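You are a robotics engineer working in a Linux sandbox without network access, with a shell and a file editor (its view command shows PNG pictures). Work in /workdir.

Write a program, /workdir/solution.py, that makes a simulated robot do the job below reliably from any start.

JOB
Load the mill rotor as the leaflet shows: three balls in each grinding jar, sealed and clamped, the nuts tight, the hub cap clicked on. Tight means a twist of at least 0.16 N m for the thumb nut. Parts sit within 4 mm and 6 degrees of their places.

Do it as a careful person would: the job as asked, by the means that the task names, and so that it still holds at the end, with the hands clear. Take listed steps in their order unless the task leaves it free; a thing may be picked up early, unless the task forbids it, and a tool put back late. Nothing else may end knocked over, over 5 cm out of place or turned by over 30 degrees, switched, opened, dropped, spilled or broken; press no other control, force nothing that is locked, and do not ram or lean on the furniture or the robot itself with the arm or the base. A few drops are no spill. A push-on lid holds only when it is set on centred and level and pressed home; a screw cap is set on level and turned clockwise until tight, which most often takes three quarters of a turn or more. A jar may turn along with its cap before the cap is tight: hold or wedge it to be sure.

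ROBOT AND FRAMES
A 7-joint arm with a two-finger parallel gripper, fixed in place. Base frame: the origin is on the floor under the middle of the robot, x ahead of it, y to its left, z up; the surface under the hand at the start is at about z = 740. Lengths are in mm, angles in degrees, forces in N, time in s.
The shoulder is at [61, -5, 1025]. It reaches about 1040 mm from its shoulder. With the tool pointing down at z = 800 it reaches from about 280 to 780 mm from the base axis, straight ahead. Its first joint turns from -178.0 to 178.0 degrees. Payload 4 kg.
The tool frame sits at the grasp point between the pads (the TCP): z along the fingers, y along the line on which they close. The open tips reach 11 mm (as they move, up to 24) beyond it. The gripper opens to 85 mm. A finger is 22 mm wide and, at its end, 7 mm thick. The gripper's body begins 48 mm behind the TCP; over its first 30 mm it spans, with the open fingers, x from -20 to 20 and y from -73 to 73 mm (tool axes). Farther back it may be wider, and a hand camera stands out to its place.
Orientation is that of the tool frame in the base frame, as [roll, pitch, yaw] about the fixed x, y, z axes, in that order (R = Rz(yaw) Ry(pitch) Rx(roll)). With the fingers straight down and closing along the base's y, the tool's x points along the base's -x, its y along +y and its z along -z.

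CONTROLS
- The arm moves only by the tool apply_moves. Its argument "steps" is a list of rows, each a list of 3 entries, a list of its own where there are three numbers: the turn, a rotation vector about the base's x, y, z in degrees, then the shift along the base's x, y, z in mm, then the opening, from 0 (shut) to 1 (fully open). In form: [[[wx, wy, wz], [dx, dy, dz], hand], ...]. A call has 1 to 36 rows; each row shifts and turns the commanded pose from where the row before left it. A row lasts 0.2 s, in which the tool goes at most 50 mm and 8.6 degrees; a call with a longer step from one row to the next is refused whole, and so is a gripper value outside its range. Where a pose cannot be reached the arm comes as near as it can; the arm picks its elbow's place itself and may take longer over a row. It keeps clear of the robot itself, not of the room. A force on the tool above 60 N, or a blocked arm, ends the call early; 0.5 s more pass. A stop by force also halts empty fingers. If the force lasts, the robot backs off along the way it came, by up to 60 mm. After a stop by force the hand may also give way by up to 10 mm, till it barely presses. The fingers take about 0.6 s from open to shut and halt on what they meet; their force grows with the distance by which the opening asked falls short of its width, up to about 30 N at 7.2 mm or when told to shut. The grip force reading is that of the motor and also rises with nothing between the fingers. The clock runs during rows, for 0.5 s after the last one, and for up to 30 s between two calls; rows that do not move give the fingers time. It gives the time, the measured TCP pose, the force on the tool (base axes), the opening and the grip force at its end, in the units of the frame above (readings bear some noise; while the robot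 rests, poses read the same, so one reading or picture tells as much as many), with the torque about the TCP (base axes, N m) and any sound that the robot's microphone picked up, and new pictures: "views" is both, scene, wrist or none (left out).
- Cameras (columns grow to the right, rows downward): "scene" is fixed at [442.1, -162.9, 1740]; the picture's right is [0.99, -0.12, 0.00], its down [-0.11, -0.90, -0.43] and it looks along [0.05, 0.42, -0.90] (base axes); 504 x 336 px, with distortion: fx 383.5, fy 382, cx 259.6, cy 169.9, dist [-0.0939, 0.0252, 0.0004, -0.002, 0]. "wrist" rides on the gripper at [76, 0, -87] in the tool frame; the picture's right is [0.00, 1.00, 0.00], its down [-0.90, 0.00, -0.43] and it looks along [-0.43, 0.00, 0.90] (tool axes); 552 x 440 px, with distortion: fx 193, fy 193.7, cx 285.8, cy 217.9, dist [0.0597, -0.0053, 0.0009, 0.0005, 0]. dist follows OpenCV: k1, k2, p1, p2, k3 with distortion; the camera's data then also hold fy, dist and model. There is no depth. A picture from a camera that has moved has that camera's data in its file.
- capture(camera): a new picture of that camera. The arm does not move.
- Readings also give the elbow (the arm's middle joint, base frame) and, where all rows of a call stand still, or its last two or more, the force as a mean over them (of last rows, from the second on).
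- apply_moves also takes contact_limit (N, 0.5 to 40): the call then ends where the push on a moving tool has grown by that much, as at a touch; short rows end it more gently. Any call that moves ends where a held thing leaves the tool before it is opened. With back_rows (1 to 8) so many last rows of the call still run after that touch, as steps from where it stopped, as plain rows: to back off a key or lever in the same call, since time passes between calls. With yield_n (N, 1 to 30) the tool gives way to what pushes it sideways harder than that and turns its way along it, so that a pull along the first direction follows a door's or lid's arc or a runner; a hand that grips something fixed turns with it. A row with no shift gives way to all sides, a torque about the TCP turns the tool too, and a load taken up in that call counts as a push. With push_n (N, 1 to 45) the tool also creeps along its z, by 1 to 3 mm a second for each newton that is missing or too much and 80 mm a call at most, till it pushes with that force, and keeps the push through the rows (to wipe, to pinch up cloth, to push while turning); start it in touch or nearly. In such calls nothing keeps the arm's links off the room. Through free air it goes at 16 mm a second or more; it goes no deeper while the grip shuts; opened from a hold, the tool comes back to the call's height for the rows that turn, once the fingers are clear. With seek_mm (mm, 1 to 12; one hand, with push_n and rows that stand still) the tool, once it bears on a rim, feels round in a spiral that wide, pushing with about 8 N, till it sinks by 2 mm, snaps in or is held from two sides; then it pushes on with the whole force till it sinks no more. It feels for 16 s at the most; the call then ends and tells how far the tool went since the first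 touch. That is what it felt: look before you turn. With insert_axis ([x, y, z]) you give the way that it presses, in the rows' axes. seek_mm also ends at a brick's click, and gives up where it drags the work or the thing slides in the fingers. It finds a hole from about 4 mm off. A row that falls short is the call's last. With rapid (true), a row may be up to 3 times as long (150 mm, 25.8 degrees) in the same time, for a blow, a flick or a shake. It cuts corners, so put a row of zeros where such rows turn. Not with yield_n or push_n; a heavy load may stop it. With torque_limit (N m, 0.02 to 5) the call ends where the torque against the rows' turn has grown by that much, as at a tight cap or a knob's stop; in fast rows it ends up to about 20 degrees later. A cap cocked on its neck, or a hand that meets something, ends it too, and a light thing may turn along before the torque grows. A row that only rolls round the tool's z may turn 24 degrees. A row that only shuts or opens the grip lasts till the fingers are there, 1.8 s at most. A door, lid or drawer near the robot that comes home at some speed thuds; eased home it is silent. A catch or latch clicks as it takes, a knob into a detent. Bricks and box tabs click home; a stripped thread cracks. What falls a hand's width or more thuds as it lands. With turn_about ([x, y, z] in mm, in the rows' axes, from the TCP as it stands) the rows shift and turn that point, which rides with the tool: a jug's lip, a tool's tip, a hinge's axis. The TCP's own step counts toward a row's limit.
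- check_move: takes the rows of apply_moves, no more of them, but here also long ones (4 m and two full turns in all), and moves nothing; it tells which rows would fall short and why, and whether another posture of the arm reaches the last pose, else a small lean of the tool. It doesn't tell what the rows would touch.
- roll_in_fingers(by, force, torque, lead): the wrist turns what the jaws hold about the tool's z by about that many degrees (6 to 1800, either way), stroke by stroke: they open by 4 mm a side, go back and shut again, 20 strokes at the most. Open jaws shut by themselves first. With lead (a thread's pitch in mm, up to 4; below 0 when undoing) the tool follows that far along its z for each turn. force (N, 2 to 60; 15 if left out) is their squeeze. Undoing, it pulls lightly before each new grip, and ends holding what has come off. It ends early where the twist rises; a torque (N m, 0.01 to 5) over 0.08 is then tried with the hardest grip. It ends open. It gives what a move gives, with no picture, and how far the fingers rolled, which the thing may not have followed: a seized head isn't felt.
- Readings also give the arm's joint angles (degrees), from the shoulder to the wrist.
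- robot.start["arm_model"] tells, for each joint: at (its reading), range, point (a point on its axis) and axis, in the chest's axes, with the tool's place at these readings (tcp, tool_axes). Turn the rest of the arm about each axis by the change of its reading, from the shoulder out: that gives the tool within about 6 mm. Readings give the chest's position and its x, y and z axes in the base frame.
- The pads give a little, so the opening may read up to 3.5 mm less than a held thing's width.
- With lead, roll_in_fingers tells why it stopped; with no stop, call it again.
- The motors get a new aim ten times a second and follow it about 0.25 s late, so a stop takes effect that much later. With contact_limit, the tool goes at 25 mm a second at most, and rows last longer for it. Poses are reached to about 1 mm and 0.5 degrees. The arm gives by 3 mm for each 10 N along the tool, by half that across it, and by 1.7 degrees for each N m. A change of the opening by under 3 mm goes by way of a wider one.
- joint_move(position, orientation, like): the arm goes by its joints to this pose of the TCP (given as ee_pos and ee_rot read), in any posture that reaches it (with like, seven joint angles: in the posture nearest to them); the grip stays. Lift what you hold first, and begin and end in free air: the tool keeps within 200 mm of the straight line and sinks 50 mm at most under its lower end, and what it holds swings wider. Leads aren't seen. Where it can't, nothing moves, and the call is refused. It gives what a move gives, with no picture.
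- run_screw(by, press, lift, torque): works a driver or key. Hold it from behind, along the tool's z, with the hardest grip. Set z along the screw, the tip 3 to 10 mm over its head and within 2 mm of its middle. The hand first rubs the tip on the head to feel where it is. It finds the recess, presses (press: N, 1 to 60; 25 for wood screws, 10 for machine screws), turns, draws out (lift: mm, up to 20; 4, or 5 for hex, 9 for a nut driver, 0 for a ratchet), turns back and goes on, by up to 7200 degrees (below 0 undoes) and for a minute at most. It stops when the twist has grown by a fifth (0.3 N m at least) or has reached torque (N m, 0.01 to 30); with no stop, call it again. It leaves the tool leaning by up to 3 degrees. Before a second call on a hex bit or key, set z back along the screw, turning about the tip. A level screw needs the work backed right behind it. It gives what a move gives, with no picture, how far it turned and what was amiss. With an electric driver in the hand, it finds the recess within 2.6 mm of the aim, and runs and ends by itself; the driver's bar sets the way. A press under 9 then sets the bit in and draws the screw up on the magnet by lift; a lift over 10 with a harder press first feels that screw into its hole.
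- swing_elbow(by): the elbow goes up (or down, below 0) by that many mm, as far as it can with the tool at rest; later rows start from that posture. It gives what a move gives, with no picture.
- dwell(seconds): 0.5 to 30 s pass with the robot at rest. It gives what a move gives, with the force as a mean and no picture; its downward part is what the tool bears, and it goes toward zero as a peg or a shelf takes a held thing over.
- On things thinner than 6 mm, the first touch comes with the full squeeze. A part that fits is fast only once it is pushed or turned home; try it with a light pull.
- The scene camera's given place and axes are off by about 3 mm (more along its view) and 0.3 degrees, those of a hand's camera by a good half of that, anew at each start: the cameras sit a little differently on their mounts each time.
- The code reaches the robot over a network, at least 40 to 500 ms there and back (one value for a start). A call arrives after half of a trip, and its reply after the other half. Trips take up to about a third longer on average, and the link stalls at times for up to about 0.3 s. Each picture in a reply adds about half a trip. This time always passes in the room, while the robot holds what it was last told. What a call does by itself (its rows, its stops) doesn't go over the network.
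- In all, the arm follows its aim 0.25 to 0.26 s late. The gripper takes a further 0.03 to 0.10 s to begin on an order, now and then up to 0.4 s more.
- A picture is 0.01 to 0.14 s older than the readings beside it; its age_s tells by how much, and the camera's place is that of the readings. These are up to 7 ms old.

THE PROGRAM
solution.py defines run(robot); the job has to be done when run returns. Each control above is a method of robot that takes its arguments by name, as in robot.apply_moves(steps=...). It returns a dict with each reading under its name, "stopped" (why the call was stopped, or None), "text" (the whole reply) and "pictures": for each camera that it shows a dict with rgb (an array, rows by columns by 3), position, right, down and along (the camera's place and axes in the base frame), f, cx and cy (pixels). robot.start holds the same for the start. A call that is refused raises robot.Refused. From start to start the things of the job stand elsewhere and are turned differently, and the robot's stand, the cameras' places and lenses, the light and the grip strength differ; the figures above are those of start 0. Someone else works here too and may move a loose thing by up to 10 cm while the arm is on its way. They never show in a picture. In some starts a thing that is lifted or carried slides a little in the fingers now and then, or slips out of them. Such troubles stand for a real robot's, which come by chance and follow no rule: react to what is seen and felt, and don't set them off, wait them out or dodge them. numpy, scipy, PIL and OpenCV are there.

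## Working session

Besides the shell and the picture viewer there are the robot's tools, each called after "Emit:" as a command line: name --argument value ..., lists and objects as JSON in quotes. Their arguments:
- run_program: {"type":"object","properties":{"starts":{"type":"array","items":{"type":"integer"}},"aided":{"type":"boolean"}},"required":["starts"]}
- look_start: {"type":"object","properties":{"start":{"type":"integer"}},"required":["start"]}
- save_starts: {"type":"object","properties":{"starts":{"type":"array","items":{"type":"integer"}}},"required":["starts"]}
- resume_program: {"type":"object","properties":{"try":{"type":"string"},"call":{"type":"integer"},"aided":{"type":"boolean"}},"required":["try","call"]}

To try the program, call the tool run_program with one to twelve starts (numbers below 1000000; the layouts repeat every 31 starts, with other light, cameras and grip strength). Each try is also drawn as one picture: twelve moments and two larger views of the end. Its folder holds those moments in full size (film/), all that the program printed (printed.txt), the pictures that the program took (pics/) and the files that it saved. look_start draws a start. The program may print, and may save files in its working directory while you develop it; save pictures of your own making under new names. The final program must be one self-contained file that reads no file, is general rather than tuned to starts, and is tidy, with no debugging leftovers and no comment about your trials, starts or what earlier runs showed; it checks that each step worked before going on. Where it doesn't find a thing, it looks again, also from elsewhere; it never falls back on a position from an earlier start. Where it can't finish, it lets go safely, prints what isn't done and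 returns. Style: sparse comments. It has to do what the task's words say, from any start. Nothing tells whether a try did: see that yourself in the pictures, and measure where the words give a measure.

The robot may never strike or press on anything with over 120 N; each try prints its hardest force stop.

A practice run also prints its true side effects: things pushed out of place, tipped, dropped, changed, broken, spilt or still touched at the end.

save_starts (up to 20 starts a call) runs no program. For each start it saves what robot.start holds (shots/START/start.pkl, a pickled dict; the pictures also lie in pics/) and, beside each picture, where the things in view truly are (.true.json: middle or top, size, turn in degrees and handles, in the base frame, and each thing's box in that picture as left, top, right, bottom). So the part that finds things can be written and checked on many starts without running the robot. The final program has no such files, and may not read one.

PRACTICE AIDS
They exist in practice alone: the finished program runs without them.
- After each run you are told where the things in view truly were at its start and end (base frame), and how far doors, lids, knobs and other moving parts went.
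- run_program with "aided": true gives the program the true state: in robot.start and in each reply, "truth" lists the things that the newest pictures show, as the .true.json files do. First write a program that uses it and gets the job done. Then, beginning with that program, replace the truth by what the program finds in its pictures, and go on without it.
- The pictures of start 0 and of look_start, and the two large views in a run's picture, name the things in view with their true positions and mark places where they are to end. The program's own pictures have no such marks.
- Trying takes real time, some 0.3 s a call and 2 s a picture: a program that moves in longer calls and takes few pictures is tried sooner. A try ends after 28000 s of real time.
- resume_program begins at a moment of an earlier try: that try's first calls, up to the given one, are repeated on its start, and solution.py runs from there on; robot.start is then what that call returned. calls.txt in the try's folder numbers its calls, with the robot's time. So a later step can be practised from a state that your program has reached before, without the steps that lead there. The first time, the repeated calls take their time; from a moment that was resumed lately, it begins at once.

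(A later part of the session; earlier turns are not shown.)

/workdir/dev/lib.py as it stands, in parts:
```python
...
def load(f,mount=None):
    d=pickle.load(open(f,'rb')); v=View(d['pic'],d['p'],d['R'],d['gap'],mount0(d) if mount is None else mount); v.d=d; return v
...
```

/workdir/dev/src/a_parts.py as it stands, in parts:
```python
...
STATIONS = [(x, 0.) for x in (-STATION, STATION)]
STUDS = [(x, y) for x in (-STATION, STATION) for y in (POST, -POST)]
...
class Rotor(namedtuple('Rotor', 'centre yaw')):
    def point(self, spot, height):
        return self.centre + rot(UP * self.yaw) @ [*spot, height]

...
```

```bash
cd /workdir/dev; cat src/f_job.py src/z_debug.py; cat build.py ed.py lib.py sm.sh t10.py
```

```text
# ---------------------------------------------------------------- the job

SURVEY_SPOTS = ((-220, 10), (-220, -200), (0, -220), (230, -220), (240, 20), (0, -10))
LEAD, NUT_HOME, FREE_TURN, TIGHT = 1.28 / 360, 108., 1850, .25

# The held part's foot in the hand's frame, and the tilt at which that part is upright.
Hold = namedtuple('Hold', 'offset tilt')


def upright_in_hand(tilt):
    return Pose(UP, 0, tilt).axes.T @ rot(UP * 90)


class Job:
    def __init__(self, robot):
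        self.robot, self.arm = robot, Arm(robot)
        self.todo, self.done, self.doubts = list(SEATS), [], []
        self.rotor = self.bench = self.plan = self.held = self.threaded = None
        self.bosses, self.doubted, self.setbacks = [], [], 0

    # ------------------------------------------------------------ looking around

    def look_from(self, tcp, turn=0., tilt=0.):
        self.arm.follow([Pose(tcp, azimuth(tcp) + turn, tilt).within_reach()], views='wrist')
        dump(self, 'survey', self.arm.view())  #DBG
        return self.arm.view()

    def find_rotor(self):
        """Spots the rotor from afar, with the arm moved aside if it hides it."""
        arm = self.arm
        arm.follow([arm.aim.at_level(max(arm.tcp[2], TABLE + 310)).within_reach()])
        for side in (None, 40, -40, 0):
            views = [] if side is None else [self.look_from(SHOULDER + 380 * way(side) + 60 * UP, tilt=24)]
            centre = spot_rotor([View(self.robot.capture(camera='scene')['pictures']['scene']).balance()])
            if centre is None and views:
                centre = spot_rotor(views)
            if centre is not None:
                return centre
        raise Lost('the rotor is not to be seen')

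    def calibrate(self, views, centre):
        """Fits the rotor's place and the camera's mount together to all the views."""
        def outline_of(outline):
            def at(x, view):
                view.set_mount(x[3:])
                return placed(outline, at_height(x, 0), rot(UP * x[2]))
            return at

        mount = self.arm.mount
        x, _ = fit_edges(views, outline_of(ROTOR_RIM), [*centre[:2], 0, *mount], [5, 5, .01, 4, 4, 4, .2, .2, .2],
                         (8, 5, 3, 2))
        x[2] = rotor_yaw(views, at_height(x, 0))
        if self.rotor:
            x[2] = self.rotor.yaw + wrap(x[2] - self.rotor.yaw, 180)
        x, share = fit_edges(views, outline_of(ROTOR_OUTLINE), [*x[:6], *mount[3:]], [5, 5, 3, 4, 4, 4, .3, .3, .3],
                             (1.5, 1.5, 1.3, 1, 1))
        log('calibrate', x, round(share, 2))  #DBG
        if share < .25:
            raise Lost('the rotor cannot be measured')
        for view in views:
            view.set_mount(x[3:])
        return Rotor(at_height(x, 0), x[2]), x[3:]

    def survey(self):
        """Measures the rotor and finds the loose parts."""
        arm = self.arm
        centre = self.find_rotor()
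        near = centre - way(azimuth(centre)) * max(30, apart(centre, SHOULDER) - 640)
        arm.opening = FULL_GAP
        arm.follow([Pose(at_height(near, 310), azimuth(near), 0).within_reach()])
        views = [self.look_from(at_height(near, 220), tilt=8)]
        centre = spot_rotor([views[0].balance()])
        if centre is None:
            raise Lost('the rotor is not where it seemed to be')
        views += [self.look_from(at_height(near, 175), turn) for turn in (80, -80)]
        arm.table = table_colour(views, centre)
        views = [view.balance(arm.table) for view in views]
        centre = self.calibrate(views, centre)[0].centre
        leaflet = find_leaflet(views, centre)
        if leaflet is None:
            raise Lost('the leaflet is not to be seen')
        arm.follow([arm.aim.at_level(TABLE + 200).within_reach()])
        for right, ahead in SURVEY_SPOTS:
            spot = centre + right * way(leaflet[0] - 90) + ahead * way(leaflet[0])
            tilt = np.clip((apart(spot, SHOULDER) - 300) / 12, 0, 24)
            views.append(self.look_from(at_height(spot - (76 - 1.8 * tilt) * way(azimuth(spot)), 200), tilt=tilt))
        self.rotor, mount = self.calibrate(views, centre)
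        if not self.done:
            arm.mount = mount
        wanted = {kind.name: sum(seat.kind is kind for seat in self.todo) for kind in KINDS}
        wanted[NUT.name] -= self.threaded is not None
        self.bench = Bench(views, self.rotor.centre, leaflet, wanted, self.doubted)
        self.bosses += [p.foot for p in self.bench.parts if p.kind is RING and p.foot[2] > TABLE + TRAY_TOP]
        log('leaflet', leaflet, *[f'\n  {k} ' + ' '.join(f'{p.score:.2f}{p.foot.round()}' for p in v[:wanted[k] + 1]) for k, v in self.bench.dbg.items()])  #DBG
        dump(self, 'bench', None)  #DBG

    def obstacles(self, without=None):
        """All that stands on the table, less the parts that are centred on a given one."""
        grid, heights = self.bench.grid, self.bench.heights.copy()
        parts = self.bench.parts + [self.rotor.part_in(seat) for seat in self.done if seat.kind is not BALL]
        columns = [(p, p.kind.radius, p.foot[2] - TABLE + p.kind.height) for p in parts]
        columns += [(Part(RING, foot), 20, HOLDER_TOP + 10) for foot in self.bosses]
        columns = [c for c in columns if not without or apart(c[0].foot, without.foot) > 5]
        columns += [(Part(NUT, self.rotor.point(at, 0)), radius, top) for at, radius, top in ROTOR_COLUMNS]
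        for shape, radius, top in columns:
            window = grid.window(shape.foot, 110)
            heights[window] = np.maximum(heights[window], top * (shape.distance(grid.xy[window]) < radius + .5))
        return Obstacles(grid, heights)

    def held_shell(self):
        return Part(self.plan.part.kind, (0, 0, 0)).shell() @ upright_in_hand(self.held.tilt).T + self.held.offset

    def travel(self, pose, rise, views='none'):
        """Goes over everything to a pose at least so high above the given one."""
        obstacles, body = self.obstacles(), hand_points(max(self.arm.gap, self.arm.opening))
        if self.held:
            body = np.vstack([body, self.held_shell()])
        goal = obstacles.above(pose, body, rise)
        self.arm.follow(obstacles.route(self.arm.aim, goal, body), 40 if self.held else 48, views=views)

    # ------------------------------------------------------------ taking a part

    def choose(self, seat):
        """A plan for the part that is best to take, and whether it has to be put down on the way."""
        parts = [p for p in self.bench.parts if p.kind is seat.kind]
        if not parts:
            raise Lost(f'no loose {seat.kind.name} is to be seen')
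        goal, heading = self.rotor.part_in(seat), self.arm.aim.heading
        beside = self.obstacles(goal)
        plans = [plan_move(p, self.obstacles(p), goal, beside, heading) for p in parts]
        plans = sorted(filter(None, plans), key=lambda p: p.cost - 3 * p.part.score)
        if plans and (plans[0].cost < 16 or plans[0].part.moved):
            return plans[0], False
        for part in parts:
            around = self.obstacles(part)
            for spot in self.free_spots(part, around):
                plan = plan_move(part, around, spot, around, heading, (0, -10, 10, -20, 20))
                if plan:
                    return plan, True
        if plans:
            return plans[0], False
        raise Lost(f'there is no way to take the {seat.kind.name}')

    def free_spots(self, part, obstacles):
        """Places on the bare table, well within reach, where a part can be put down."""
        grid = self.bench.grid
        room = ndimage.distance_transform_edt(self.bench.table & (obstacles.maps[0] == 0)) * grid.cell
        score = np.minimum(room, 75) - .1 * abs(np.linalg.norm(grid.xy - SHOULDER[:2], axis=-1) - 520)
        spots = [at_height(grid.xy[i], 0) for i in grid.peaks(score.astype(np.float32), 0, 30, 4)]
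        spots = [Part(part.kind, spot, azimuth(spot) + turn) for spot in spots for turn in range(90, 270, 30)]
        fits = [(grid.read(room, spot.shell()).min(), i) for i, spot in enumerate(spots)]
        return [spots[i] for gap, i in sorted(fits, reverse=True)[:3] if gap > 6]

    def pick(self, plan):
        arm, part, grasp = self.arm, plan.part, plan.grasp
        arm.opening = grasp.width + grasp.spare
        self.travel(plan.pick, 35 + part.kind.height - grasp.low, 'wrist')
        view, grid = arm.view(), Grid(part.foot, 90, 1.5)
        dump(self, 'hover', view, part=part)  #DBG
        near = np.linalg.norm(grid.xy - part.foot[:2], axis=-1) < 12
        found = find_parts([view], grid, part.kind, part.foot[2] - TABLE, near, 9.6)
        log('hover', part.kind.name, part.foot, [((p.foot - part.foot)[:2], round(float(p.score), 2)) for p in found[:1]])  #DBG
        if not found or found[0].score < .3:
            self.doubted.append(part)
            raise Lost(f'the {part.kind.name} is not where it was seen')
        turned = wrap(found[0].yaw - part.yaw, 180)
        part.foot, part.yaw = found[0].foot, part.yaw + turned
        pose = grasp.pose(part.foot, plan.pick.heading + turned)
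        arm.follow([pose.at_level(arm.aim.tcp[2]).within_reach(), pose.shifted(UP * (part.kind.height - grasp.low + 12))])
        arm.home_in((4, 4), 1.2)
        if arm.lower(pose.tcp[2], 6, 5) and arm.tcp[2] > pose.tcp[2] + 2:
            raise Lost(f'the fingers do not get round the {part.kind.name}')
        arm.set_opening(0)
        if not -4.5 < arm.gap - grasp.width < 2.5:
            raise Lost(f'the fingers did not close on the {part.kind.name}')
        self.plan = plan
        self.held = Hold((part.foot - arm.tcp) @ arm.axes * [1, 0, 1], arm.measured(pose.heading).tilt)
        self.bench.parts.remove(part)
        arm.follow([arm.aim.shifted(UP * 14)], 7)
        self.check_gap()

    def check_gap(self):
        if self.arm.gap < self.plan.grasp.width - 4.5:
            raise Lost(f'the {self.plan.part.kind.name} has slipped')

    def check_hold(self, view):
        """Makes sure that the part sits in the fingers as it was taken."""
        kind, (offset, tilt) = self.plan.part.kind, self.held
        self.check_gap()
        if kind is not BALL:
            def outline_of(x, _):
                return placed(kind.outline, view.tcp + view.tool @ (offset + [*x[:2], 0]), view.tool @ upright_in_hand(x[2]))

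            shift = best_shift([view], outline_of([0, 0, tilt], None), np.outer(np.arange(-12, 12.1, .5), view.tool[:, 0]))
            x, share = fit_edges([view], outline_of, [shift @ view.tool[:, 0], 0, tilt], [2, .3, 3], (2, 1.5, 1, 1))
            log('held', kind.name, offset, round(tilt, 1), x - [0, 0, tilt], round(share, 2), *truth_in_hand(self, kind))  #DBG
            if max(abs(x[0]), abs(x[2] - tilt) / 2) > 1.8 + self.setbacks or share < .25 - .1 * self.setbacks:
                raise Trouble(f'the {kind.name} has shifted in the fingers')
        view.hide(view.tcp + self.held_shell() @ view.tool.T)

    def pose_for(self, foot, heading):
        """The pose at which the held part stands upright on a point."""
        pose = Pose(foot, heading, self.held.tilt)
        return pose.shifted(-pose.axes @ self.held.offset)

    def let_go(self):
        self.arm.set_opening(self.plan.grasp.width + self.plan.grasp.spare)
        self.held = None

    def put_down(self, spot, heading):
        """Sets the held part on the table and keeps track of it."""
        arm, pose = self.arm, self.pose_for(spot.foot, heading)
        self.travel(pose, 25)
        arm.follow([pose.shifted(UP * 20)], 20)
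        arm.lower(pose.tcp[2] - 6, 4, 2)
        self.let_go()
        spot.score, spot.moved = self.plan.part.score, True
        self.bench.parts.append(spot)
        arm.follow([arm.aim.shifted(UP * (spot.kind.height + 15)).within_reach()], 20)

    # ------------------------------------------------------------ fitting a part

    def aim_at(self, seat, heading):
        """Looks at the seat and at the held part; gives the pose in which the part is home."""
        pose = self.pose_for(self.rotor.part_in(seat).foot, heading)
        back = 0 if seat.kind is BAR else 22 + 1.2 * seat.kind.radius
        self.travel(pose.shifted(-back * way(heading)), seat.lead + 28, 'wrist')
        view, old = self.arm.view(), self.rotor
        dump(self, 'over', view, seat=seat)  #DBG
        self.check_hold(view)
        x, share = fit_edges([view], lambda x, _: placed(ROTOR_OUTLINE, at_height(x, 0), rot(UP * x[2])),
                             [*old.centre[:2], old.yaw], [2, 2, 1], (4, 2, 1.5, 1, 1))
        log('rotor', x - [*old.centre[:2], old.yaw], round(share, 2))  #DBG
        if share < .22:
            raise Lost('the rotor is not where it was seen')
        if apart(x, old.centre) > 1 or abs(x[2] - old.yaw) > .8:
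            self.rotor = Rotor(at_height(x, 0), x[2])
        foot = self.rotor.part_in(seat).foot
        if seat.guide is not None:
            x, share = fit_edges([view], lambda x, _: placed(seat.guide, at_height(x, 0)), foot[:2], [1, 1], (2, 1.5, 1, 1))
            log('guide', x - foot[:2], round(share, 2))  #DBG
            if share > .5:
                foot[:2] = x
        if seat.kind is BAR:
            heading += wrap(self.rotor.yaw + 90 - heading, 180)
        return self.pose_for(foot, heading)

    def approach(self, seat, home):
        """Brings the held part just over its guide."""
        arm, start = self.arm, home.shifted(UP * (seat.lead + 13))
        arm.follow([home.at_level(arm.aim.tcp[2]).within_reach(), start.shifted(UP * 10), start], 30)
        arm.home_in((3, 3, 3), 2 if seat.kind is BALL else .45)
        self.check_gap()

    def insert(self, seat, heading):
        arm = self.arm
        for _ in range(2):
            home = self.aim_at(seat, heading)
            self.approach(seat, home)
            if seat.kind is BALL:
                arm.follow([home], 6)
                return self.check_gap()
            arm.sounds.clear()
            arm.lower(home.tcp[2] - 4 - seat.push / 1.5, seat.push)
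            log('insert', seat.kind.name, arm.tcp - home.tcp, arm.force, arm.sounds)  #DBG
            if arm.tcp[2] > home.tcp[2] + seat.lead / 2:
                arm.follow([], still=2, push_n=max(seat.push, 8), seek_mm=2.5, insert_axis=[0, 0, -1])
                arm.aim = arm.measured(heading)
                log('seek', arm.tcp - home.tcp, arm.reply['stopped'])  #DBG
            if arm.tcp[2] < home.tcp[2] + seat.lead / 2:
                if seat.kind is CAP and 'snap' not in arm.sounds:
                    arm.lower(home.tcp[2] - 22, 25)
                if seat.kind is not CAP or 'snap' in arm.sounds:
                    return self.check_gap()
            arm.follow([arm.aim.at_level(home.tcp[2] + seat.lead + 10)], 6)
        raise Trouble(f'the {seat.kind.name} does not go into its place')

    def sits(self, seat):
        """Draws the hand back and looks whether the part sits in its place."""
        arm, part = self.arm, self.rotor.part_in(seat)
        if seat.kind is NUT:
            part.foot[2] = TABLE + NUT_HOME
        clear = arm.aim.shifted(UP * (seat.kind.height + 25 - self.plan.grasp.low)).within_reach()
        arm.follow([clear], 20, views='none' if seat.kind is BALL else 'wrist')
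        if seat.kind is BALL:
            return True
        dump(self, 'done', arm.view(), seat=seat)  #DBG
        foot = part.foot.copy()
        share = fit_upright(part, [arm.view()], 2.4, (1.5, 1.5, 1))
        log('verify', seat.kind.name, part.foot - foot, round(part.yaw - self.rotor.yaw, 1), round(share, 2))  #DBG
        return share > .5 - .1 * self.setbacks and np.linalg.norm(part.foot - foot) < 3.5 + .5 * self.setbacks

    def take_back(self, pose, hold):
        """Takes hold again of a part that sits badly and lifts it off."""
        arm = self.arm
        arm.follow([pose.at_level(arm.aim.tcp[2]).within_reach()])
        arm.lower(pose.tcp[2], 6, 4)
        arm.set_opening(0)
        self.held = hold
        self.check_gap()

    def count_balls(self, seat):
        arm, jar = self.arm, Part(JAR, self.rotor.point(seat.spot, 24))
        arm.opening, count = 50, 0
        for turn in (0, 50, -50):
            pose = Pose(at_height(jar.foot, 150), azimuth(jar.foot) + turn, 16)
            self.travel(pose.shifted(-(pose.axes @ arm.mount[:3]) * [1, 1, 0]), 0, 'wrist')
            dump(self, 'balls', arm.view(), seat=seat)  #DBG
            count = max(count, balls_in(arm.view(), jar))
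            if count == 3:
                break
        return count

    # ------------------------------------------------------------ the nuts

    def turn_nut(self, pose_at, heading, swing=None, **options):
        """Turns the hand about the nut's axis to a heading."""
        start = self.arm.aim
        swing = swing or (24 if self.plan.grasp.tilt == 0 else 8.4)
        count = max(math.ceil(abs(heading - start.heading) / swing - 1e-6), 1)
        poses = [pose_at(h) for h in np.linspace(start.heading, heading, count + 1)[1:]]
        return self.arm.follow(poses, swing=swing + .01, **options)

    def start_nut(self, seat):
        """Sets the nut on its stud and turns it until it holds against a pull."""
        arm = self.arm
        last, first = turning_range(self.plan.grasp, self.rotor.part_in(seat).foot)
        last = max(last, first - 190)
        for shift in [0 * UP] * 2 + [1.1 * way(angle) for angle in range(0, 360, 90)]:
            home = self.aim_at(seat, first).shifted(shift)
            self.approach(seat, home)
            touched = arm.lower(home.tcp[2] - 6, seat.push, 1.2)
            log('nut touch', touched, arm.tcp - home.tcp)  #DBG
            if touched:
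                foot = arm.aim.tcp + arm.aim.axes @ self.held.offset
                self.turn_nut(lambda h: self.pose_for(foot - UP * (1.2 + LEAD * (first - h)), h), last, 8.4)
                turned = arm.aim
                arm.follow([turned.shifted(UP * 5.2)], 2.6, still=3)
                log('tug', arm.force)  #DBG
                if arm.force[2] < -2.2:
                    arm.follow([turned.shifted(UP * 1.2)], 4)
                    self.threaded, self.held = at_height(foot, STUD_TOP - LEAD * (first - last)), None
                    return
            arm.follow([arm.aim.at_level(home.tcp[2] + 12)], 6)
        raise Trouble('the thumb nut does not take its thread')

    def tighten(self, seat):
        """Runs the nut down stroke by stroke, and pulls it up until the twist is there."""
        arm, grasp, foot = self.arm, self.plan.grasp, self.threaded
        last, first = turning_range(grasp, self.rotor.part_in(seat).foot)

        def pose_at(heading, lead=LEAD):
            return grasp.pose(at_height(foot, max(foot[2] - TABLE - lead * (first - heading), NUT_HOME)), heading)

        if np.linalg.norm(arm.tcp - pose_at(arm.aim.heading).tcp) > 8:
            foot[:2] = self.rotor.part_in(seat).foot[:2]
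            arm.opening = grasp.width + 14
            self.travel(pose_at(first), 25)
            arm.lower(pose_at(first).tcp[2], 6, 4)
        snug = 0
        while (turned := (TABLE + STUD_TOP - foot[2]) / LEAD) < 2.2 * FREE_TURN:
            arm.set_opening(grasp.width + 8)
            self.turn_nut(lambda h: pose_at(h, 0), first, still=1)
            arm.set_opening(grasp.width - 4.5 if turned < FREE_TURN else 0)
            if arm.gap < max(arm.opening + 1, 20):
                self.threaded = None
                raise Lost('the thumb nut is not on its stud')
            if turned < FREE_TURN:
                self.turn_nut(pose_at, max(last, first - (FREE_TURN + 10 - turned)))
            elif not snug:
                snug = 8 * self.turn_nut(pose_at, last, 8.4, torque_limit=.13)
            log('stroke', round(turned + first - arm.aim.heading), snug, arm.tcp - arm.aim.tcp, arm.force, arm.torque)  #DBG
            while snug and arm.aim.heading > last + 6:
                self.turn_nut(pose_at, arm.aim.heading - 6, still=3)
                twist = (arm.torque + np.cross(arm.tcp - foot, arm.force) / 1000)[2]
                log('twist', round(twist, 2), round(turned + first - arm.aim.heading))  #DBG
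                if twist > TIGHT:
                    self.threaded = None
                    return
                snug -= 1
            foot[2] -= LEAD * (first - arm.aim.heading)
        raise Trouble('the thumb nut does not get tight')

    # ------------------------------------------------------------ the whole

    def fit(self, seat):
        if self.threaded is None:
            plan, staged = self.choose(seat)
            log('PLAN', seat.kind.name, seat.spot, round(plan.cost, 1), staged, tuple(plan.grasp), round(plan.pick.heading), round(plan.put.heading))  #DBG
            self.pick(plan)
            if staged:
                return self.put_down(plan.goal, plan.put.heading)
            if seat.kind is NUT:
                self.start_nut(seat)
            else:
                self.insert(seat, plan.put.heading)
        if seat.kind is NUT:
            self.tighten(seat)
        pose, hold = self.arm.aim, self.held
        self.let_go()
        if not self.sits(seat):
            if seat.kind is not NUT:
                self.take_back(pose, hold)
                raise Trouble(f'the {seat.kind.name} sits badly')
            self.doubts.append('a thumb nut is tight but may not be all the way down')
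        self.done.append(self.todo.pop(0))
        self.setbacks = 0
        if seat.kind is BALL and self.todo[0][:2] != seat[:2] and self.count_balls(seat) < 3:
            self.doubts.append('a jar may hold fewer than three balls')

    def back_off(self):
        """Puts back what the hand holds and lifts the hand clear; tells whether it put something back."""
        arm = self.arm
        holding = self.held is not None and arm.gap > 4
        if holding:
            arm.follow([arm.aim.shifted(UP * 25).within_reach()], 8)
            self.put_down(self.plan.part, self.plan.pick.heading)
        else:
            self.held = None
            arm.set_opening(max(arm.opening, arm.gap + 8))
            arm.follow([arm.aim.shifted(UP * 50).within_reach()], 15)
        return holding

    def work(self):
        known, stuck = False, False
        for _ in range(60):
            try:
                if stuck:
                    known &= self.back_off()
                    stuck = False
                if not self.todo or self.setbacks > 3:
                    break
                if not known:
                    self.survey()
                    known = True
                self.fit(self.todo[0])
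            except Trouble as trouble:
                print('Trying again:', trouble)
                log('TROUBLE', trouble)  #DBG
                self.setbacks += 1
                known, stuck = known and not isinstance(trouble, Lost), True
        self.arm.follow([self.arm.aim.at_level(max(self.arm.tcp[2], TABLE + 230)).within_reach()])


def run(robot):
    job = Job(robot)
    job.work()
    for doubt in job.doubts:
        print('Not certain:', doubt)
    print('Not done: ' + ', '.join(seat.kind.name for seat in job.todo) if job.todo else 'The rotor is loaded.')


import pickle, json, time
np.set_printoptions(precision=2, suppress=True, linewidth=200)
_N = [0, 0]
def log(*a):
    with open('log.txt', 'a') as f: print(*a, file=f)
def log_call(arm, n, limits):
    _N[1] += 1; r = arm.reply
    with open('calls.log', 'a') as f:
        print(_N[1], r['time_s'], n, limits or '', arm.tcp, r['ee_rot'], 'F', r['ft_force'], r['ft_torque'], 'g', r['finger_gap'], r['gripper_force'], 'el', round(r['elbow'][2]), 'j7', r['joint angles'][6], r.get('heard', ''), (r['stopped'] or '')[:90], file=f)
    if r.get('heard'): log('  heard', r['heard'], 'call', _N[1], r['time_s'])
def dump(job, tag, view, **kw):
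    _N[0] += 1
    d = {k: (dict(kind=v.kind.name, foot=v.foot, yaw=v.yaw) if isinstance(v, Part) else (v.kind.name, v.spot, v.height)) for k, v in kw.items()}
    a = job.arm
    if view: d.update(pic=view.picture, p=view.tcp, R=view.tool, gap=a.gap, truth=a.reply.get('truth'))
    else: d.update(heights=job.bench.heights.astype(np.float16), table=job.bench.table, parts=[(p.kind.name, p.foot, p.yaw, p.score) for p in job.bench.parts])
    d.update(mount=a.mount, tablelog=a.table, rotor=job.rotor and tuple(job.rotor), held=job.held and tuple(job.held), grasp=job.plan and tuple(job.plan.grasp), t=a.reply['time_s'], call=_N[1])
    pickle.dump(d, open(f'{_N[0]:03d}_{tag}.pkl', 'wb'))
    if tag != 'survey': log(f'[{_N[0]} {tag} t={a.reply["time_s"]:.0f} call {_N[1]}]')
_NAMES = {'jar': 'grinding jar', 'lid': 'grinding jar lid', 'ball': 'grinding ball'}
def truth_in_hand(job, kind):
    a = job.arm; T = [t for t in a.reply.get('truth') or [] if t['name'] == _NAMES.get(kind.name, kind.name)]
    if not T: return ''
    t = min(T, key=lambda t: apart(t['centre'], a.tcp))
    return 'TRUE', t['centre'] - (a.tcp + a.axes @ (job.held[0] + upright_in_hand(job.held[1]) @ UP * kind.height / 2)), t['foot_top_z']
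import glob,sys
final='final' in sys.argv
out=''
for f in sorted(glob.glob('/workdir/dev/src/*.py')):
    if final and f.endswith('z_debug.py'): continue
    out+=''.join(l for l in open(f) if not(final and '#DBG' in l))
compile(out,'solution.py','exec')
open('/workdir/solution.py','w').write(out); print(len(out.splitlines()),'lines')
def sub(f,a,b,n=1):
    p='/workdir/dev/src/'+f; s=open(p).read(); assert s.count(a)>=1,(f,a); assert n!=1 or s.count(a)==1,(f,a,s.count(a)); open(p,'w').write(s.replace(a,b))
def between(f,a,z,b):
    p='/workdir/dev/src/'+f; s=open(p).read(); i=s.index(a); j=s.index(z,i) if z else len(s); open(p,'w').write(s[:i]+b+s[j:])
import glob,pickle,sys,os,numpy as np
np.set_printoptions(precision=2,suppress=True,linewidth=200)
sys.path.insert(0,'/workdir/dev')
from show import tile
from truth import truth
for _f in sorted(glob.glob('/workdir/dev/src/*.py')): exec(compile(open(_f).read(),_f,'exec'))
def mount0(d):
    c=d['pic']; R=d['R']; A=np.array([c['right'],c['down'],c['along']]).T
    return np.r_[(np.array(c['position'])-d['p'])@R, Rotation.from_matrix(R.T@A).as_rotvec(degrees=True)]
def load(f,mount=None):
    d=pickle.load(open(f,'rb')); v=View(d['pic'],d['p'],d['R'],d['gap'],mount0(d) if mount is None else mount); v.d=d; return v
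def overlay(v,P,k=3,pad=10,mask=False):
    uv,_,ok=v.normals(P)
    x0,y0,x1,y1=np.clip(np.r_[uv[ok].min(0)-pad,uv[ok].max(0)+pad].astype(int),0,[552,440,552,440])
    im=v.picture['rgb'][:,:,::-1].copy()
    if mask: im[v.free<.5,1]|=64
    im=cv2.resize(im[y0:y1,x0:x1],None,fx=k,fy=k,interpolation=cv2.INTER_CUBIC)
    for u in uv[ok]: cv2.circle(im,tuple(np.round(((u-[x0,y0]+.5)*k-.5)*16).astype(int)),10,(255,0,255),-1,cv2.LINE_AA,4)
    return im
def ld(f):
    d=pickle.load(open(f,'rb'))
    v=View(d['pic'],d['p'],d['R'],d['gap'],d['mount']).balance(d['tablelog']); v.d=d; return v
def survey_of(run,k=0):
    fs=sorted(glob.glob(f'/workdir/runs/{run}/*.pkl')); b=[i for i,f in enumerate(fs) if 'bench' in f][k]
    B=pickle.load(open(fs[b],'rb')); V=[]
    for f in fs[:b][::-1]:
        if 'survey' not in f or len(V)==9: break
        d=pickle.load(open(f,'rb')); v=View(d['pic'],d['p'],d['R'],d['gap'],B['mount']).balance(B['tablelog']); v.d=d; V.insert(0,v)
    return V,B
#!/bin/bash
# usage: sm.sh run pattern
sed 's/np.float64//g; s/np.float32//g; s/array//g; s/  */ /g' /workdir/runs/$1/log.txt | grep -E "$2" | cut -c1-${3:-150}
from lib import *
ims=[]
for f in sys.argv[1:]:
    f=glob.glob(f'/workdir/runs/{f}*.pkl')[0]; d=pickle.load(open(f,'rb'))
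    if 'pic' in d:
        im=d['pic']['rgb'][:,:,::-1]
        im=im if 'survey' in f else cv2.resize(im[70:340,116:455],(552,440),interpolation=cv2.INTER_CUBIC)
    else:
        im=cv2.applyColorMap(np.clip(d['heights'].astype(float)*4,0,255).astype(np.uint8),cv2.COLORMAP_JET); im[~d['table']&(d['heights']==0)]=0
        g=Grid(d['rotor'][0],520,2); K={k.name:k for k in KINDS}
        for k,ft,yaw,sc in d['parts']: im[Part(K[k],ft,yaw).distance(g.xy)<K[k].radius]=255
        im=im[::-1,::-1][81:]
    im=im.copy(); cv2.putText(im,f[14:-4],(4,16),0,.55,(0,0,255),2); ims.append(im)
cv2.imwrite('/workdir/v/a.png',tile(ims,3))
```

```bash
cd /workdir; ls runs | tail -20; ls runs/016_start0 | head -80; cat runs/016_start0/printed.txt | tail -20; ls shots | head -40; cat dev/truth.py dev/show.py
```

```text
006_start0
007_start0
008_start0
009_start1
009_start11
009_start12
009_start22
009_start24
009_start5
010_start0
011_start0
012_start0
013_start0
014_start3
015_start3
015_start7
016_start0
016_start12
016_start22
016_start24
001_survey.pkl
002_survey.pkl
003_survey.pkl
004_survey.pkl
005_survey.pkl
006_survey.pkl
007_survey.pkl
008_survey.pkl
009_survey.pkl
010_bench.pkl
011_hover.pkl
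012_over.pkl
013_done.pkl
014_hover.pkl
015_over.pkl
016_done.pkl
017_hover.pkl
018_over.pkl
019_done.pkl
020_hover.pkl
021_over.pkl
022_hover.pkl
023_over.pkl
024_hover.pkl
025_over.pkl
026_balls.pkl
027_hover.pkl
028_over.pkl
029_hover.pkl
030_over.pkl
031_hover.pkl
032_over.pkl
033_balls.pkl
034_hover.pkl
035_over.pkl
036_done.pkl
037_hover.pkl
038_over.pkl
039_done.pkl
040_hover.pkl
041_over.pkl
042_done.pkl
043_hover.pkl
044_over.pkl
045_done.pkl
046_hover.pkl
047_over.pkl
048_done.pkl
049_hover.pkl
050_over.pkl
051_done.pkl
052_hover.pkl
053_over.pkl
054_done.pkl
055_hover.pkl
056_over.pkl
057_done.pkl
058_hover.pkl
059_over.pkl
060_done.pkl
061_hover.pkl
062_over.pkl
063_done.pkl
calls.log
calls.txt
film.png
log.txt
printed.txt
solution.py
The rotor is loaded.
0
1
10
11
12
13
14
15
16
17
18
19
2
20
21
22
23
24
25
26
27
28
29
3
30
4
5
6
7
8
9
import json,numpy as np
def truth(s):
    T={}
    for c in ('scene','wrist'):
        for t in json.load(open(f'/workdir/shots/{s%31}/pics/000_{c}.true.json'))['things']:
            T[(t['name'],tuple(t['centre']))]=t
    return list(T.values())
import pickle,sys,cv2,numpy as np
def tile(ims,cols):
    h=max(i.shape[0] for i in ims); w=max(i.shape[1] for i in ims)
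    ims=[np.pad(i,((0,h-i.shape[0]),(0,w-i.shape[1]),(0,0))) for i in ims]
    while len(ims)%cols: ims.append(ims[0]*0)
    return np.vstack([np.hstack(ims[i:i+cols]) for i in range(0,len(ims),cols)])
if __name__=='__main__':
    out,scale,cols,crop=sys.argv[1],float(sys.argv[2]),int(sys.argv[3]),sys.argv[4]
    ims=[]
    for f in sys.argv[5:]:
        im=pickle.load(open(f,'rb'))['pic']['rgb'][:,:,::-1].copy() if f.endswith('pkl') else cv2.imread(f)
        if crop!='-':
            x0,y0,x1,y1=map(int,crop.split(',')); im=im[y0:y1,x0:x1]
        im=cv2.resize(im,None,fx=scale,fy=scale,interpolation=cv2.INTER_CUBIC)
        cv2.putText(im,f.split('/')[-1][:-4],(4,16),0,.55,(0,0,255),2)
        ims.append(im)
    cv2.imwrite(out,tile(ims,cols))
```

View /workdir/start0/pics/000_scene.png

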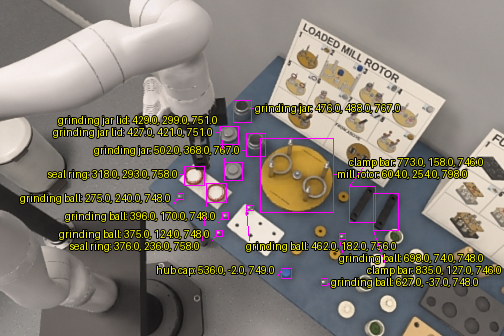

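```bash
cd /workdir; head -c 1500 runs/016_start0/calls.txt; echo; echo ...; tail -n 12 runs/016_start0/calls.txt | cut -c1-400; dev/sm.sh 016_start12 "stroke|TROUBLE|PLAN thumb|twist|tug|nut touch" 170 | head -70
```

```text
1 0.9 s apply_moves
2 1.3 s capture
3 6.1 s apply_moves
4 7.8 s apply_moves
5 11.3 s apply_moves
6 16.6 s apply_moves
7 18.0 s apply_moves
8 21.9 s apply_moves
9 24.4 s apply_moves
10 26.8 s apply_moves
11 29.3 s apply_moves
12 31.9 s apply_moves
13 34.5 s apply_moves
14 48.2 s apply_moves
15 49.5 s apply_moves
16 51.6 s apply_moves
17 52.8 s apply_moves
18 54.0 s apply_moves
19 57.4 s apply_moves
20 59.1 s apply_moves
21 60.2 s apply_moves
22 61.2 s apply_moves
23 62.2 s apply_moves
24 65.8 s apply_moves
25 67.2 s apply_moves
26 69.0 s apply_moves
27 71.6 s apply_moves
28 73.0 s apply_moves
29 75.7 s apply_moves
30 77.5 s apply_moves
31 78.8 s apply_moves
32 82.1 s apply_moves
33 84.2 s apply_moves
34 89.3 s apply_moves
35 90.5 s apply_moves
36 92.5 s apply_moves
37 96.1 s apply_moves
38 97.5 s apply_moves
39 100.2 s apply_moves
40 101.9 s apply_moves
41 103.3 s apply_moves
42 106.7 s apply_moves
43 108.9 s apply_moves
44 109.9 s apply_moves
45 110.9 s apply_moves
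46 111.9 s apply_moves
47 115.8 s apply_moves
48 117.1 s apply_moves
49 119.1 s apply_moves
50 122.8 s apply_moves
51 124.2 s apply_moves
52 126.2 s apply_moves
53 127.4 s apply_moves
54 128.5 s apply_moves
55 132.6 s apply_moves
56 134.3 s apply_moves
57 135.7 s apply_moves
58 137.0 s apply_moves
59 138.2 s apply_moves
60 141.8 s apply_moves
61 143.2 s apply_moves
62 145.2 s apply_moves
63 146.6 s apply_moves
64 147.8 s apply_moves
65 151.5 s apply_moves
66 153.4 s apply_moves
67 154.8 s apply_moves
68 156.1 s app
...
385 904.8 s apply_moves
386 909.0 s apply_moves
387 910.2 s apply_moves
388 918.4 s apply_moves
389 919.8 s apply_moves
390 925.6 s apply_moves
391 926.8 s apply_moves
392 928.4 s apply_moves
393 930.1 s apply_moves
394 931.3 s apply_moves
395 932.9 s apply_moves
396 934.3 s apply_moves
TROUBLE the jar is not where it was seen
TROUBLE the jar has shifted in the fingers
TROUBLE the fingers do not get round the clamp bar
TROUBLE the fingers do not get round the clamp bar
PLAN thumb nut (-58.0, 43.0) 3.7 False (28.5, 3, 14, 0, 0) 43 156
nut touch True [ 0.87 -0.21 0.1 ]
tug [ 0.3 1.2 -12.6]
stroke 478 0 [-0.5 -0.86 2.14] [-2.1 -3. 0. ] [0. 0.03 0.01]
stroke 766 0 [-0.1 -0.26 2.07] [-1.4 -3. -0.7] [-0.03 -0.03 -0.04]
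stroke 1054 0 [0.4 0.24 1.59] [-0.3 0.5 -1.1] [ 0. 0.04 -0.03]
stroke 1342 0 [0.9 0.74 1.72] [-1.4 1.1 1.6] [-0.05 0.03 0.04]
stroke 1630 0 [0.3 0.24 1.14] [-2. -0.7 1.1] [ 0.04 -0.03 -0.04]
stroke 1860 0 [0.2 0.44 1.36] [-1.8 -1.5 1.7] [-0.12 0.04 0.02]
stroke 2148 0 [ 0.2 -0.16 1.78] [-0.6 -0.3 -0.3] [ 0.02 -0.03 -0.03]
stroke 2181 8 [0.3 0.34 1.3 ] [0. 1. 0.7] [ 0.02 0.01 -0.14]
twist 0.01 2187
twist 0.14 2193
twist 0.16 2199
twist 0.29 2205
PLAN thumb nut (-58.0, -43.0) 7.1 False (28.5, 3, 14, 16, 0) 82 75
nut touch True [ 0.2 0.46 -0.5 ]
tug [-0.8 0.7 -7.7]
stroke 240 0 [ 1.35 -0.76 1.6 ] [ 2.3 -0.2 0.3] [-0.01 0. 0. ]
stroke 360 0 [0.25 0.24 1.52] [ 0.5 1.2 -0.5] [ 0.01 0.04 -0.02]
stroke 480 0 [ 0.85 -0.36 1.45] [-0.4 0.9 0.4] [ 0.08 0.05 -0.06]
stroke 600 0 [0.85 0.04 1.68] [ 0.4 0.7 -0.1] [ 0.04 0.05 -0.04]
stroke 720 0 [ 1.05 -0.56 3.3 ] [-0.7 -1.9 -0.5] [ 0.02 0.01 -0.02]
stroke 840 0 [-0.15 0.64 3.83] [1.4 1.1 0.5] [ 0.04 0.02 -0.06]
stroke 960 0 [0.35 0.24 3.56] [-3.1 -0.5 -0.4] [-0.07 0.08 -0.08]
stroke 1080 0 [ 0.55 -0.06 3.78] [0.9 0. 0.5] [ 0.04 0.04 -0.05]
stroke 1200 0 [0.35 0.24 4.31] [-1.6 -1.9 -0.3] [-0.12 0.17 0. ]
stroke 1320 0 [0.45 0.14 4.64] [-1.1 1.1 -0.2] [ 0.01 0. -0.04]
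stroke 1440 0 [0.05 0.14 4.76] [-0.6 0.9 0. ] [ 0.05 0.02 -0.01]
stroke 1560 0 [ 0.95 -0.36 5.49] [-0.6 -3.6 0.1] [ 0.02 -0.01 0.02]
stroke 1680 0 [0.35 0.04 6.02] [-1.9 -0.2 -0.5] [ 0.05 0.07 -0.01]
stroke 1800 0 [0.05 0.44 6.54] [0. 0.4 0.9] [0.02 0.01 0.01]
stroke 1860 0 [1.02 0.45 6.46] [ 0.9 1. -0.6] [ 0.02 -0.02 -0.04]
TROUBLE the thumb nut is not on its stud
PLAN thumb nut (-58.0, -43.0) 7.6 False (28.5, 3, 14, 16, 0) 20 75
nut touch True [-0.25 0.63 9.2 ]
tug [-0.7 -0.1 -0.6]
nut touch True [ 0.26 -0.47 9.4 ]
tug [ 0. -0.2 -1.3]
nut touch True [ 0.77 -0.8 9.3 ]
tug [-0.1 0.6 -0.3]
nut touch True [0.06 0.03 9.2 ]
tug [-0.5 -0.2 -0.4]
nut touch True [ 1.06 -0.07 9.5 ]
tug [-0.3 -0.6 -0.1]
nut touch True [0.91 0.9 9.2 ]
tug [ 0. 0.2 -0.1]
TROUBLE the thumb nut does not take its thread
PLAN thumb nut (-58.0, -43.0) 7.5 False (28.5, 3, 14, 16, 0) 20 75
nut touch True [-0.19 -0.36 9. ]
tug [-0.6 0.1 -0.7]
nut touch True [-0.22 0.22 9.1 ]
tug [-0.4 0.4 -0.2]
nut touch True [-0.42 1.34 8.9 ]
tug [-0.1 -0.6 -0.8]
nut touch True [0.01 0.44 9. ]
tug [-0.4 -0.4 -0.3]
nut touch True [-0.02 -0.87 9.1 ]
tug [-0.1 0.4 -0.3]
nut touch True [0.2 0.55 9. ]
tug [ 1. 1.1 -0.9]
TROUBLE the thumb nut does not take its thread
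PLAN thumb nut (-58.0, -43.0) 7.5 False (28.5, 3, 14, 16, 0) 20 75
nut touch True [-0.38 -1.16 10.5 ]
tug [-1.1 -0.2 -0.8]
nut touch True [-0.2 0.56 10.7 ]
```

```bash
cd /workdir; awk 'NR%22==0' runs/016_start0/calls.log | cut -c1-170; grep -n "fingers do not" -B12 runs/016_start12/log.txt | sed 's/np.float64//g; s/array//g; s/  */ /g' | cut -c1-150 | tail -22
```

```text
22 62.2 1  [603.6 254.2 815.8] [-179.9, 0.0, 24.9] F [-0.4, -1.0, -0.9] [0.0, 0.0, -0.04] g 23.6 30.2 el 1286 j7 5.2  
44 110.9 1  [560.6 295.1 823.1] [179.9, 0.2, 10.5] F [0.5, 0.3, -4.5] [-0.01, -0.03, -0.01] g 51.5 29.8 el 1299 j7 -12.3  
66 154.8 3  [644.6 212.1 849. ] [-179.9, 0.0, 20.0] F [-0.3, 0.1, -0.6] [0.02, 0.03, -0.03] g 15.5 29.9 el 1279 j7 7.0  
88 192.8 4  [564.7 295.3 861.7] [179.9, 0.0, 20.1] F [-0.4, 0.3, -0.7] [0.01, 0.02, 0.02] g 15.9 29.6 el 1309 j7 0.7  
110 229.1 16  [535.8 284.1 894.3] [179.9, 0.2, 20.0] F [-0.7, 0.1, 0.4] [-0.01, 0.0, 0.01] g 16.4 29.7 el 1339 j7 0.0  
132 268.7 4 {'contact_limit': 6} [376.3 236.2 774.4] [-180.0, 0.0, 26.6] F [0.4, 0.5, -0.6] [0.01, 0.01, 0.02] g 68.5 0.0 el 1362 j7 7.6  
154 308.0 1  [644.7 214.2 852.5] [179.9, -0.1, 29.8] F [-0.2, 0.2, 0.7] [0.01, 0.0, 0.01] g 42.1 0.0 el 1279 j7 18.9  
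176 346.4 10  [642.2 215.8 910.3] [179.8, -7.8, 45.4] F [0.8, -0.9, -0.8] [-0.01, -0.01, 0.01] g 22.2 30.2 el 1330 j7 35.0  
198 389.1 2  [668.   28.7 792.5] [-179.9, -0.1, 42.5] F [-0.4, 0.1, 0.6] [0.04, -0.02, 0.01] g 42.1 0.1 el 1268 j7 46.9  
220 451.1 12  [614.9 182.9 878.7] [-180.0, -0.1, -126.2] F [-0.7, 0.0, 0.1] [0.06, 0.01, 0.0] g 27.5 11.6 el 1253 j7 -113.6  
242 516.7 4  [614.4 182.5 875.6] [179.8, 0.0, 156.7] F [2.6, 2.4, -0.7] [-0.02, -0.03, 0.22] g 27.7 29.6 el 1211 j7 103.5  
264 562.0 12  [675.1 243.8 881.4] [179.7, 0.1, -122.4] F [-4.9, -2.3, -0.2] [-0.02, 0.08, 0.04] g 27.7 14.5 el 1210 j7 -124.2  
286 636.3 11  [675.2 243.2 875.2] [179.8, 0.2, 165.7] F [-0.1, 0.6, 0.3] [0.02, -0.05, 0.01] g 36.3 0.1 el 1211 j7 126.0  
308 682.2 9 {'contact_limit': 3} [534.2 264.  883.7] [-179.9, 0.3, 173.5] F [1.1, 0.7, 0.1] [0.03, 0.0, -0.01] g 27.5 27.5 el 1263 j7 108.6  stopped in row 6: the force o
330 746.0 1  [532.4 263.9 877.9] [179.9, 0.1, 173.7] F [-0.2, -0.7, 0.8] [0.02, 0.0, 0.02] g 27.8 11.8 el 1253 j7 107.0  
352 805.5 1  [722.4 182.1 766.3] [180.0, 0.1, 5.5] F [-0.9, 0.2, 0.8] [0.01, -0.04, 0.04] g 28.8 30.0 el 1154 j7 -23.5  
374 873.5 1  [592.4 325.3 879.6] [179.9, 0.1, 175.6] F [-0.2, -0.1, 0.0] [-0.01, 0.02, 0.02] g 27.7 11.4 el 1212 j7 117.1  
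139-guide [-1.09 0.32] 0.88
140-insert lid [-0.35 -0.19 -0. ] [ 1.1 -0.7 -0.5] []
141-[58 done t=402 call 193]
142-verify lid [-2.16 -0.13 -0.13] 0.0 0.97
143-PLAN clamp bar (-58.0, 0.0) 4.2 False (22, 2, 8, 8, 0) 47 45
144-[59 hover t=404 call 194]
145-hover clamp bar [793.28 103.9 740. ] [(([-0.18, 0.2 ]), 0.6)]
146:TROUBLE the fingers do not get round the clamp bar
--
149-leaflet ((44.901416763582816), (150.0)) 
150- jar 0.16[935. 13. 740.] 
151- clamp bar 0.85[974. 85. 740.] 0.80[793. 104. 740.] 0.16[1112. -216. 740.] 
152- lid 0.16[ 944. -101. 740.] 
153- seal ring 
154- thumb nut 0.98[687. -78. 740.] 0.96[698. 1. 740.] 0.95[784. 23. 740.] 0.91[747. -94. 740.] 0.18[ 837. -204. 740.] 
155- hub cap 
156- ball 0.35[1057. 86. 740.]
157-[69 bench t=444 call 211]
158-PLAN clamp bar (-58.0, 0.0) 4.2 False (22, 2, 8, 8, 0) 47 45
159-[70 hover t=456 call 212]
160-hover clamp bar [793.31 103.87 740. ] [(([-0.54, 0.27]), 0.59)]
161:TROUBLE the fingers do not get round the clamp bar
```

```bash
cd /workdir; sed -n '194,199p;212,217p;229,238p' runs/016_start12/calls.log | cut -c1-230; cd dev; cat > t11.py <<'E'
from lib import *
d=pickle.load(open('/workdir/runs/016_start12/059_hover.pkl','rb'))
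print(d['rotor'],d['part'],d['p'])
R=Rotor(*d['rotor'])
for at in STATIONS: print('station',R.point(at,0))
for at in STUDS: print('stud',R.point(at,0))
B=pickle.load(open('/workdir/runs/016_start12/069_bench.pkl','rb'))
print(B['parts'])
E
python3 t11.py; python3 t10.py 016_start12/059 016_start12/069 016_start12/064
```

```text
194 404.2 8  [790.5  99.4 839.6] [179.9, -7.9, 47.3] F [0.3, 0.2, 0.3] [-0.01, -0.03, -0.03] g 29.9 0.1 el 1176 j7 39.0  
195 406.0 3  [791.  100.6 792.1] [179.9, -7.9, 47.8] F [1.0, 0.5, 0.3] [-0.05, -0.02, 0.02] g 29.9 0.0 el 1157 j7 39.6  
196 407.0 1  [791.9 102.7 787.7] [179.9, -7.9, 47.8] F [-0.6, -0.4, -0.4] [0.02, 0.01, -0.05] g 29.9 0.0 el 1154 j7 39.4  
197 408.5 4 {'contact_limit': 6} [791.5 103.  777.5] [-180.0, -8.0, 47.8] F [0.0, -1.3, -0.4] [0.05, 0.0, 0.08] g 29.9 0.0 el 1153 j7 39.6  stopped in row 4: the force on the tool changed by as much as was asked; the commanded pos
198 409.7 1  [791.9 103.  778.3] [-179.9, -8.0, 47.9] F [1.7, -1.4, -1.8] [0.08, 0.05, 0.0] g 38.0 0.1 el 1152 j7 39.7  
199 411.5 4  [790.2 103.9 828.9] [-180.0, -8.0, 47.8] F [0.5, 0.6, 0.4] [0.04, -0.02, 0.03] g 38.0 0.0 el 1174 j7 39.4  
212 456.0 10  [791.8 103.1 856.8] [180.0, -7.8, 47.4] F [-0.1, -1.1, -0.5] [0.0, -0.02, 0.0] g 30.3 0.0 el 1170 j7 38.6  
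213 458.0 3  [791.4 103.1 789.9] [180.0, -7.8, 47.4] F [-0.5, -0.4, -1.0] [0.0, 0.0, 0.02] g 30.3 0.1 el 1156 j7 38.4  
214 460.1 5 {'contact_limit': 6} [791.6 102.2 772. ] [-179.7, -7.9, 47.3] F [1.5, -2.7, 1.1] [0.18, 0.12, 0.0] g 30.3 0.1 el 1149 j7 38.6  stopped in row 5: the force on the tool changed by as much as was asked; the commanded pos
215 461.3 1  [791.1 102.5 772.1] [-179.4, -7.8, 47.2] F [2.2, -2.4, 0.7] [0.12, 0.13, 0.0] g 37.9 0.0 el 1144 j7 38.6  
216 463.1 4  [789.7 105.5 822.2] [179.9, -8.0, 47.5] F [-0.6, 0.1, -0.3] [0.0, 0.01, -0.04] g 38.5 0.1 el 1165 j7 38.2  
217 465.1 6  [ 730.4  100.6 1049.7] [179.9, -8.1, 47.4] F [-0.4, 0.1, -0.7] [0.01, 0.01, -0.02] g 38.5 0.1 el 1265 j7 37.4  
229 507.9 10  [790.2 102.5 858.2] [-179.7, -8.0, 47.2] F [-0.5, 0.1, -0.3] [0.01, -0.02, 0.02] g 29.9 0.1 el 1173 j7 38.0  
230 509.6 3  [792.6 103.4 790. ] [-179.8, -8.1, 47.7] F [0.4, 0.8, 0.1] [0.01, 0.05, -0.01] g 29.9 0.0 el 1152 j7 38.4  
231 510.6 1  [790.7 102.8 786.5] [-179.8, -8.0, 47.7] F [-0.2, 0.0, 1.1] [0.02, 0.01, 0.0] g 29.9 0.1 el 1154 j7 38.3  
232 512.2 4 {'contact_limit': 6} [790.4 101.9 771.3] [-179.5, -8.1, 47.5] F [2.0, -0.7, 2.8] [0.19, 0.19, -0.05] g 29.9 0.2 el 1148 j7 38.5  
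233 513.6 1  [790.3 102.3 769.7] [-179.4, -8.1, 47.6] F [0.7, -1.1, 2.2] [0.21, 0.16, 0.08] g 22.0 41.1 el 1146 j7 38.5  
234 514.8 2  [790.4 104.  781.9] [-179.8, -8.1, 47.6] F [0.4, 0.4, -0.4] [-0.03, 0.01, 0.02] g 22.0 40.9 el 1152 j7 38.1  
235 517.5 9  [736.  165.7 913.9] [-179.7, -8.0, 45.2] F [0.4, -0.5, -0.9] [0.0, -0.01, -0.02] g 22.0 41.2 el 1256 j7 27.5  
236 518.8 2  [735.6 165.3 898.7] [-179.7, -8.0, 45.2] F [0.4, -0.3, -0.4] [0.01, -0.01, 0.01] g 22.0 40.4 el 1252 j7 27.4  
237 519.8 1  [737.4 163.6 896. ] [-179.7, -8.0, 45.2] F [0.3, -0.8, -0.8] [0.0, 0.0, 0.0] g 22.0 40.6 el 1249 j7 27.6  
238 525.8 26 {'contact_limit': 4} [737.8 163.  865.2] [-179.7, -8.1, 45.2] F [-0.6, -0.1, 0.2] [0.03, 0.01, 0.0] g 22.0 40.4 el 1241 j7 27.5  stopped in row 26: the force on the tool changed by as much as was asked; the commanded 
(array([698.74, 206.42, 740.  ]), np.float64(134.95136936211554)) {'kind': 'clamp bar', 'foot': array([793.28, 103.9 , 740.  ]), 'yaw': np.float64(137.36287772196238)} [790.5  99.4 839.6]
station [739.72 165.37 740.  ]
station [657.77 247.46 740.  ]
stud [709.29 134.99 740.  ]
stud [770.15 195.75 740.  ]
stud [627.33 217.08 740.  ]
stud [688.2  277.84 740.  ]
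[('clamp bar', array([973.86,  84.81, 740.  ]), np.float64(41.50371303680295), np.float64(0.8490331006532067)), ('clamp bar', array([793.31, 103.87, 740.  ]), np.float64(137.3448431753098), np.float64(0.7997614469916662)), ('thumb nut', array([686.61, -78.44, 740.  ]), np.float64(9.427436295894144e-09), np.float64(0.9845763734676328)), ('thumb nut', array([698.4 ,   0.65, 740.  ]), np.float64(-5.301802568037598e-09), np.float64(0.964596172115963)), ('thumb nut', array([784.03,  22.61, 740.  ]), np.float64(3.815918228440883e-09), np.float64(0.9529980611311275)), ('thumb nut', array([747.47, -93.76, 740.  ]), np.float64(1.1030573741713677e-08), np.float64(0.9133300283548975))]
```

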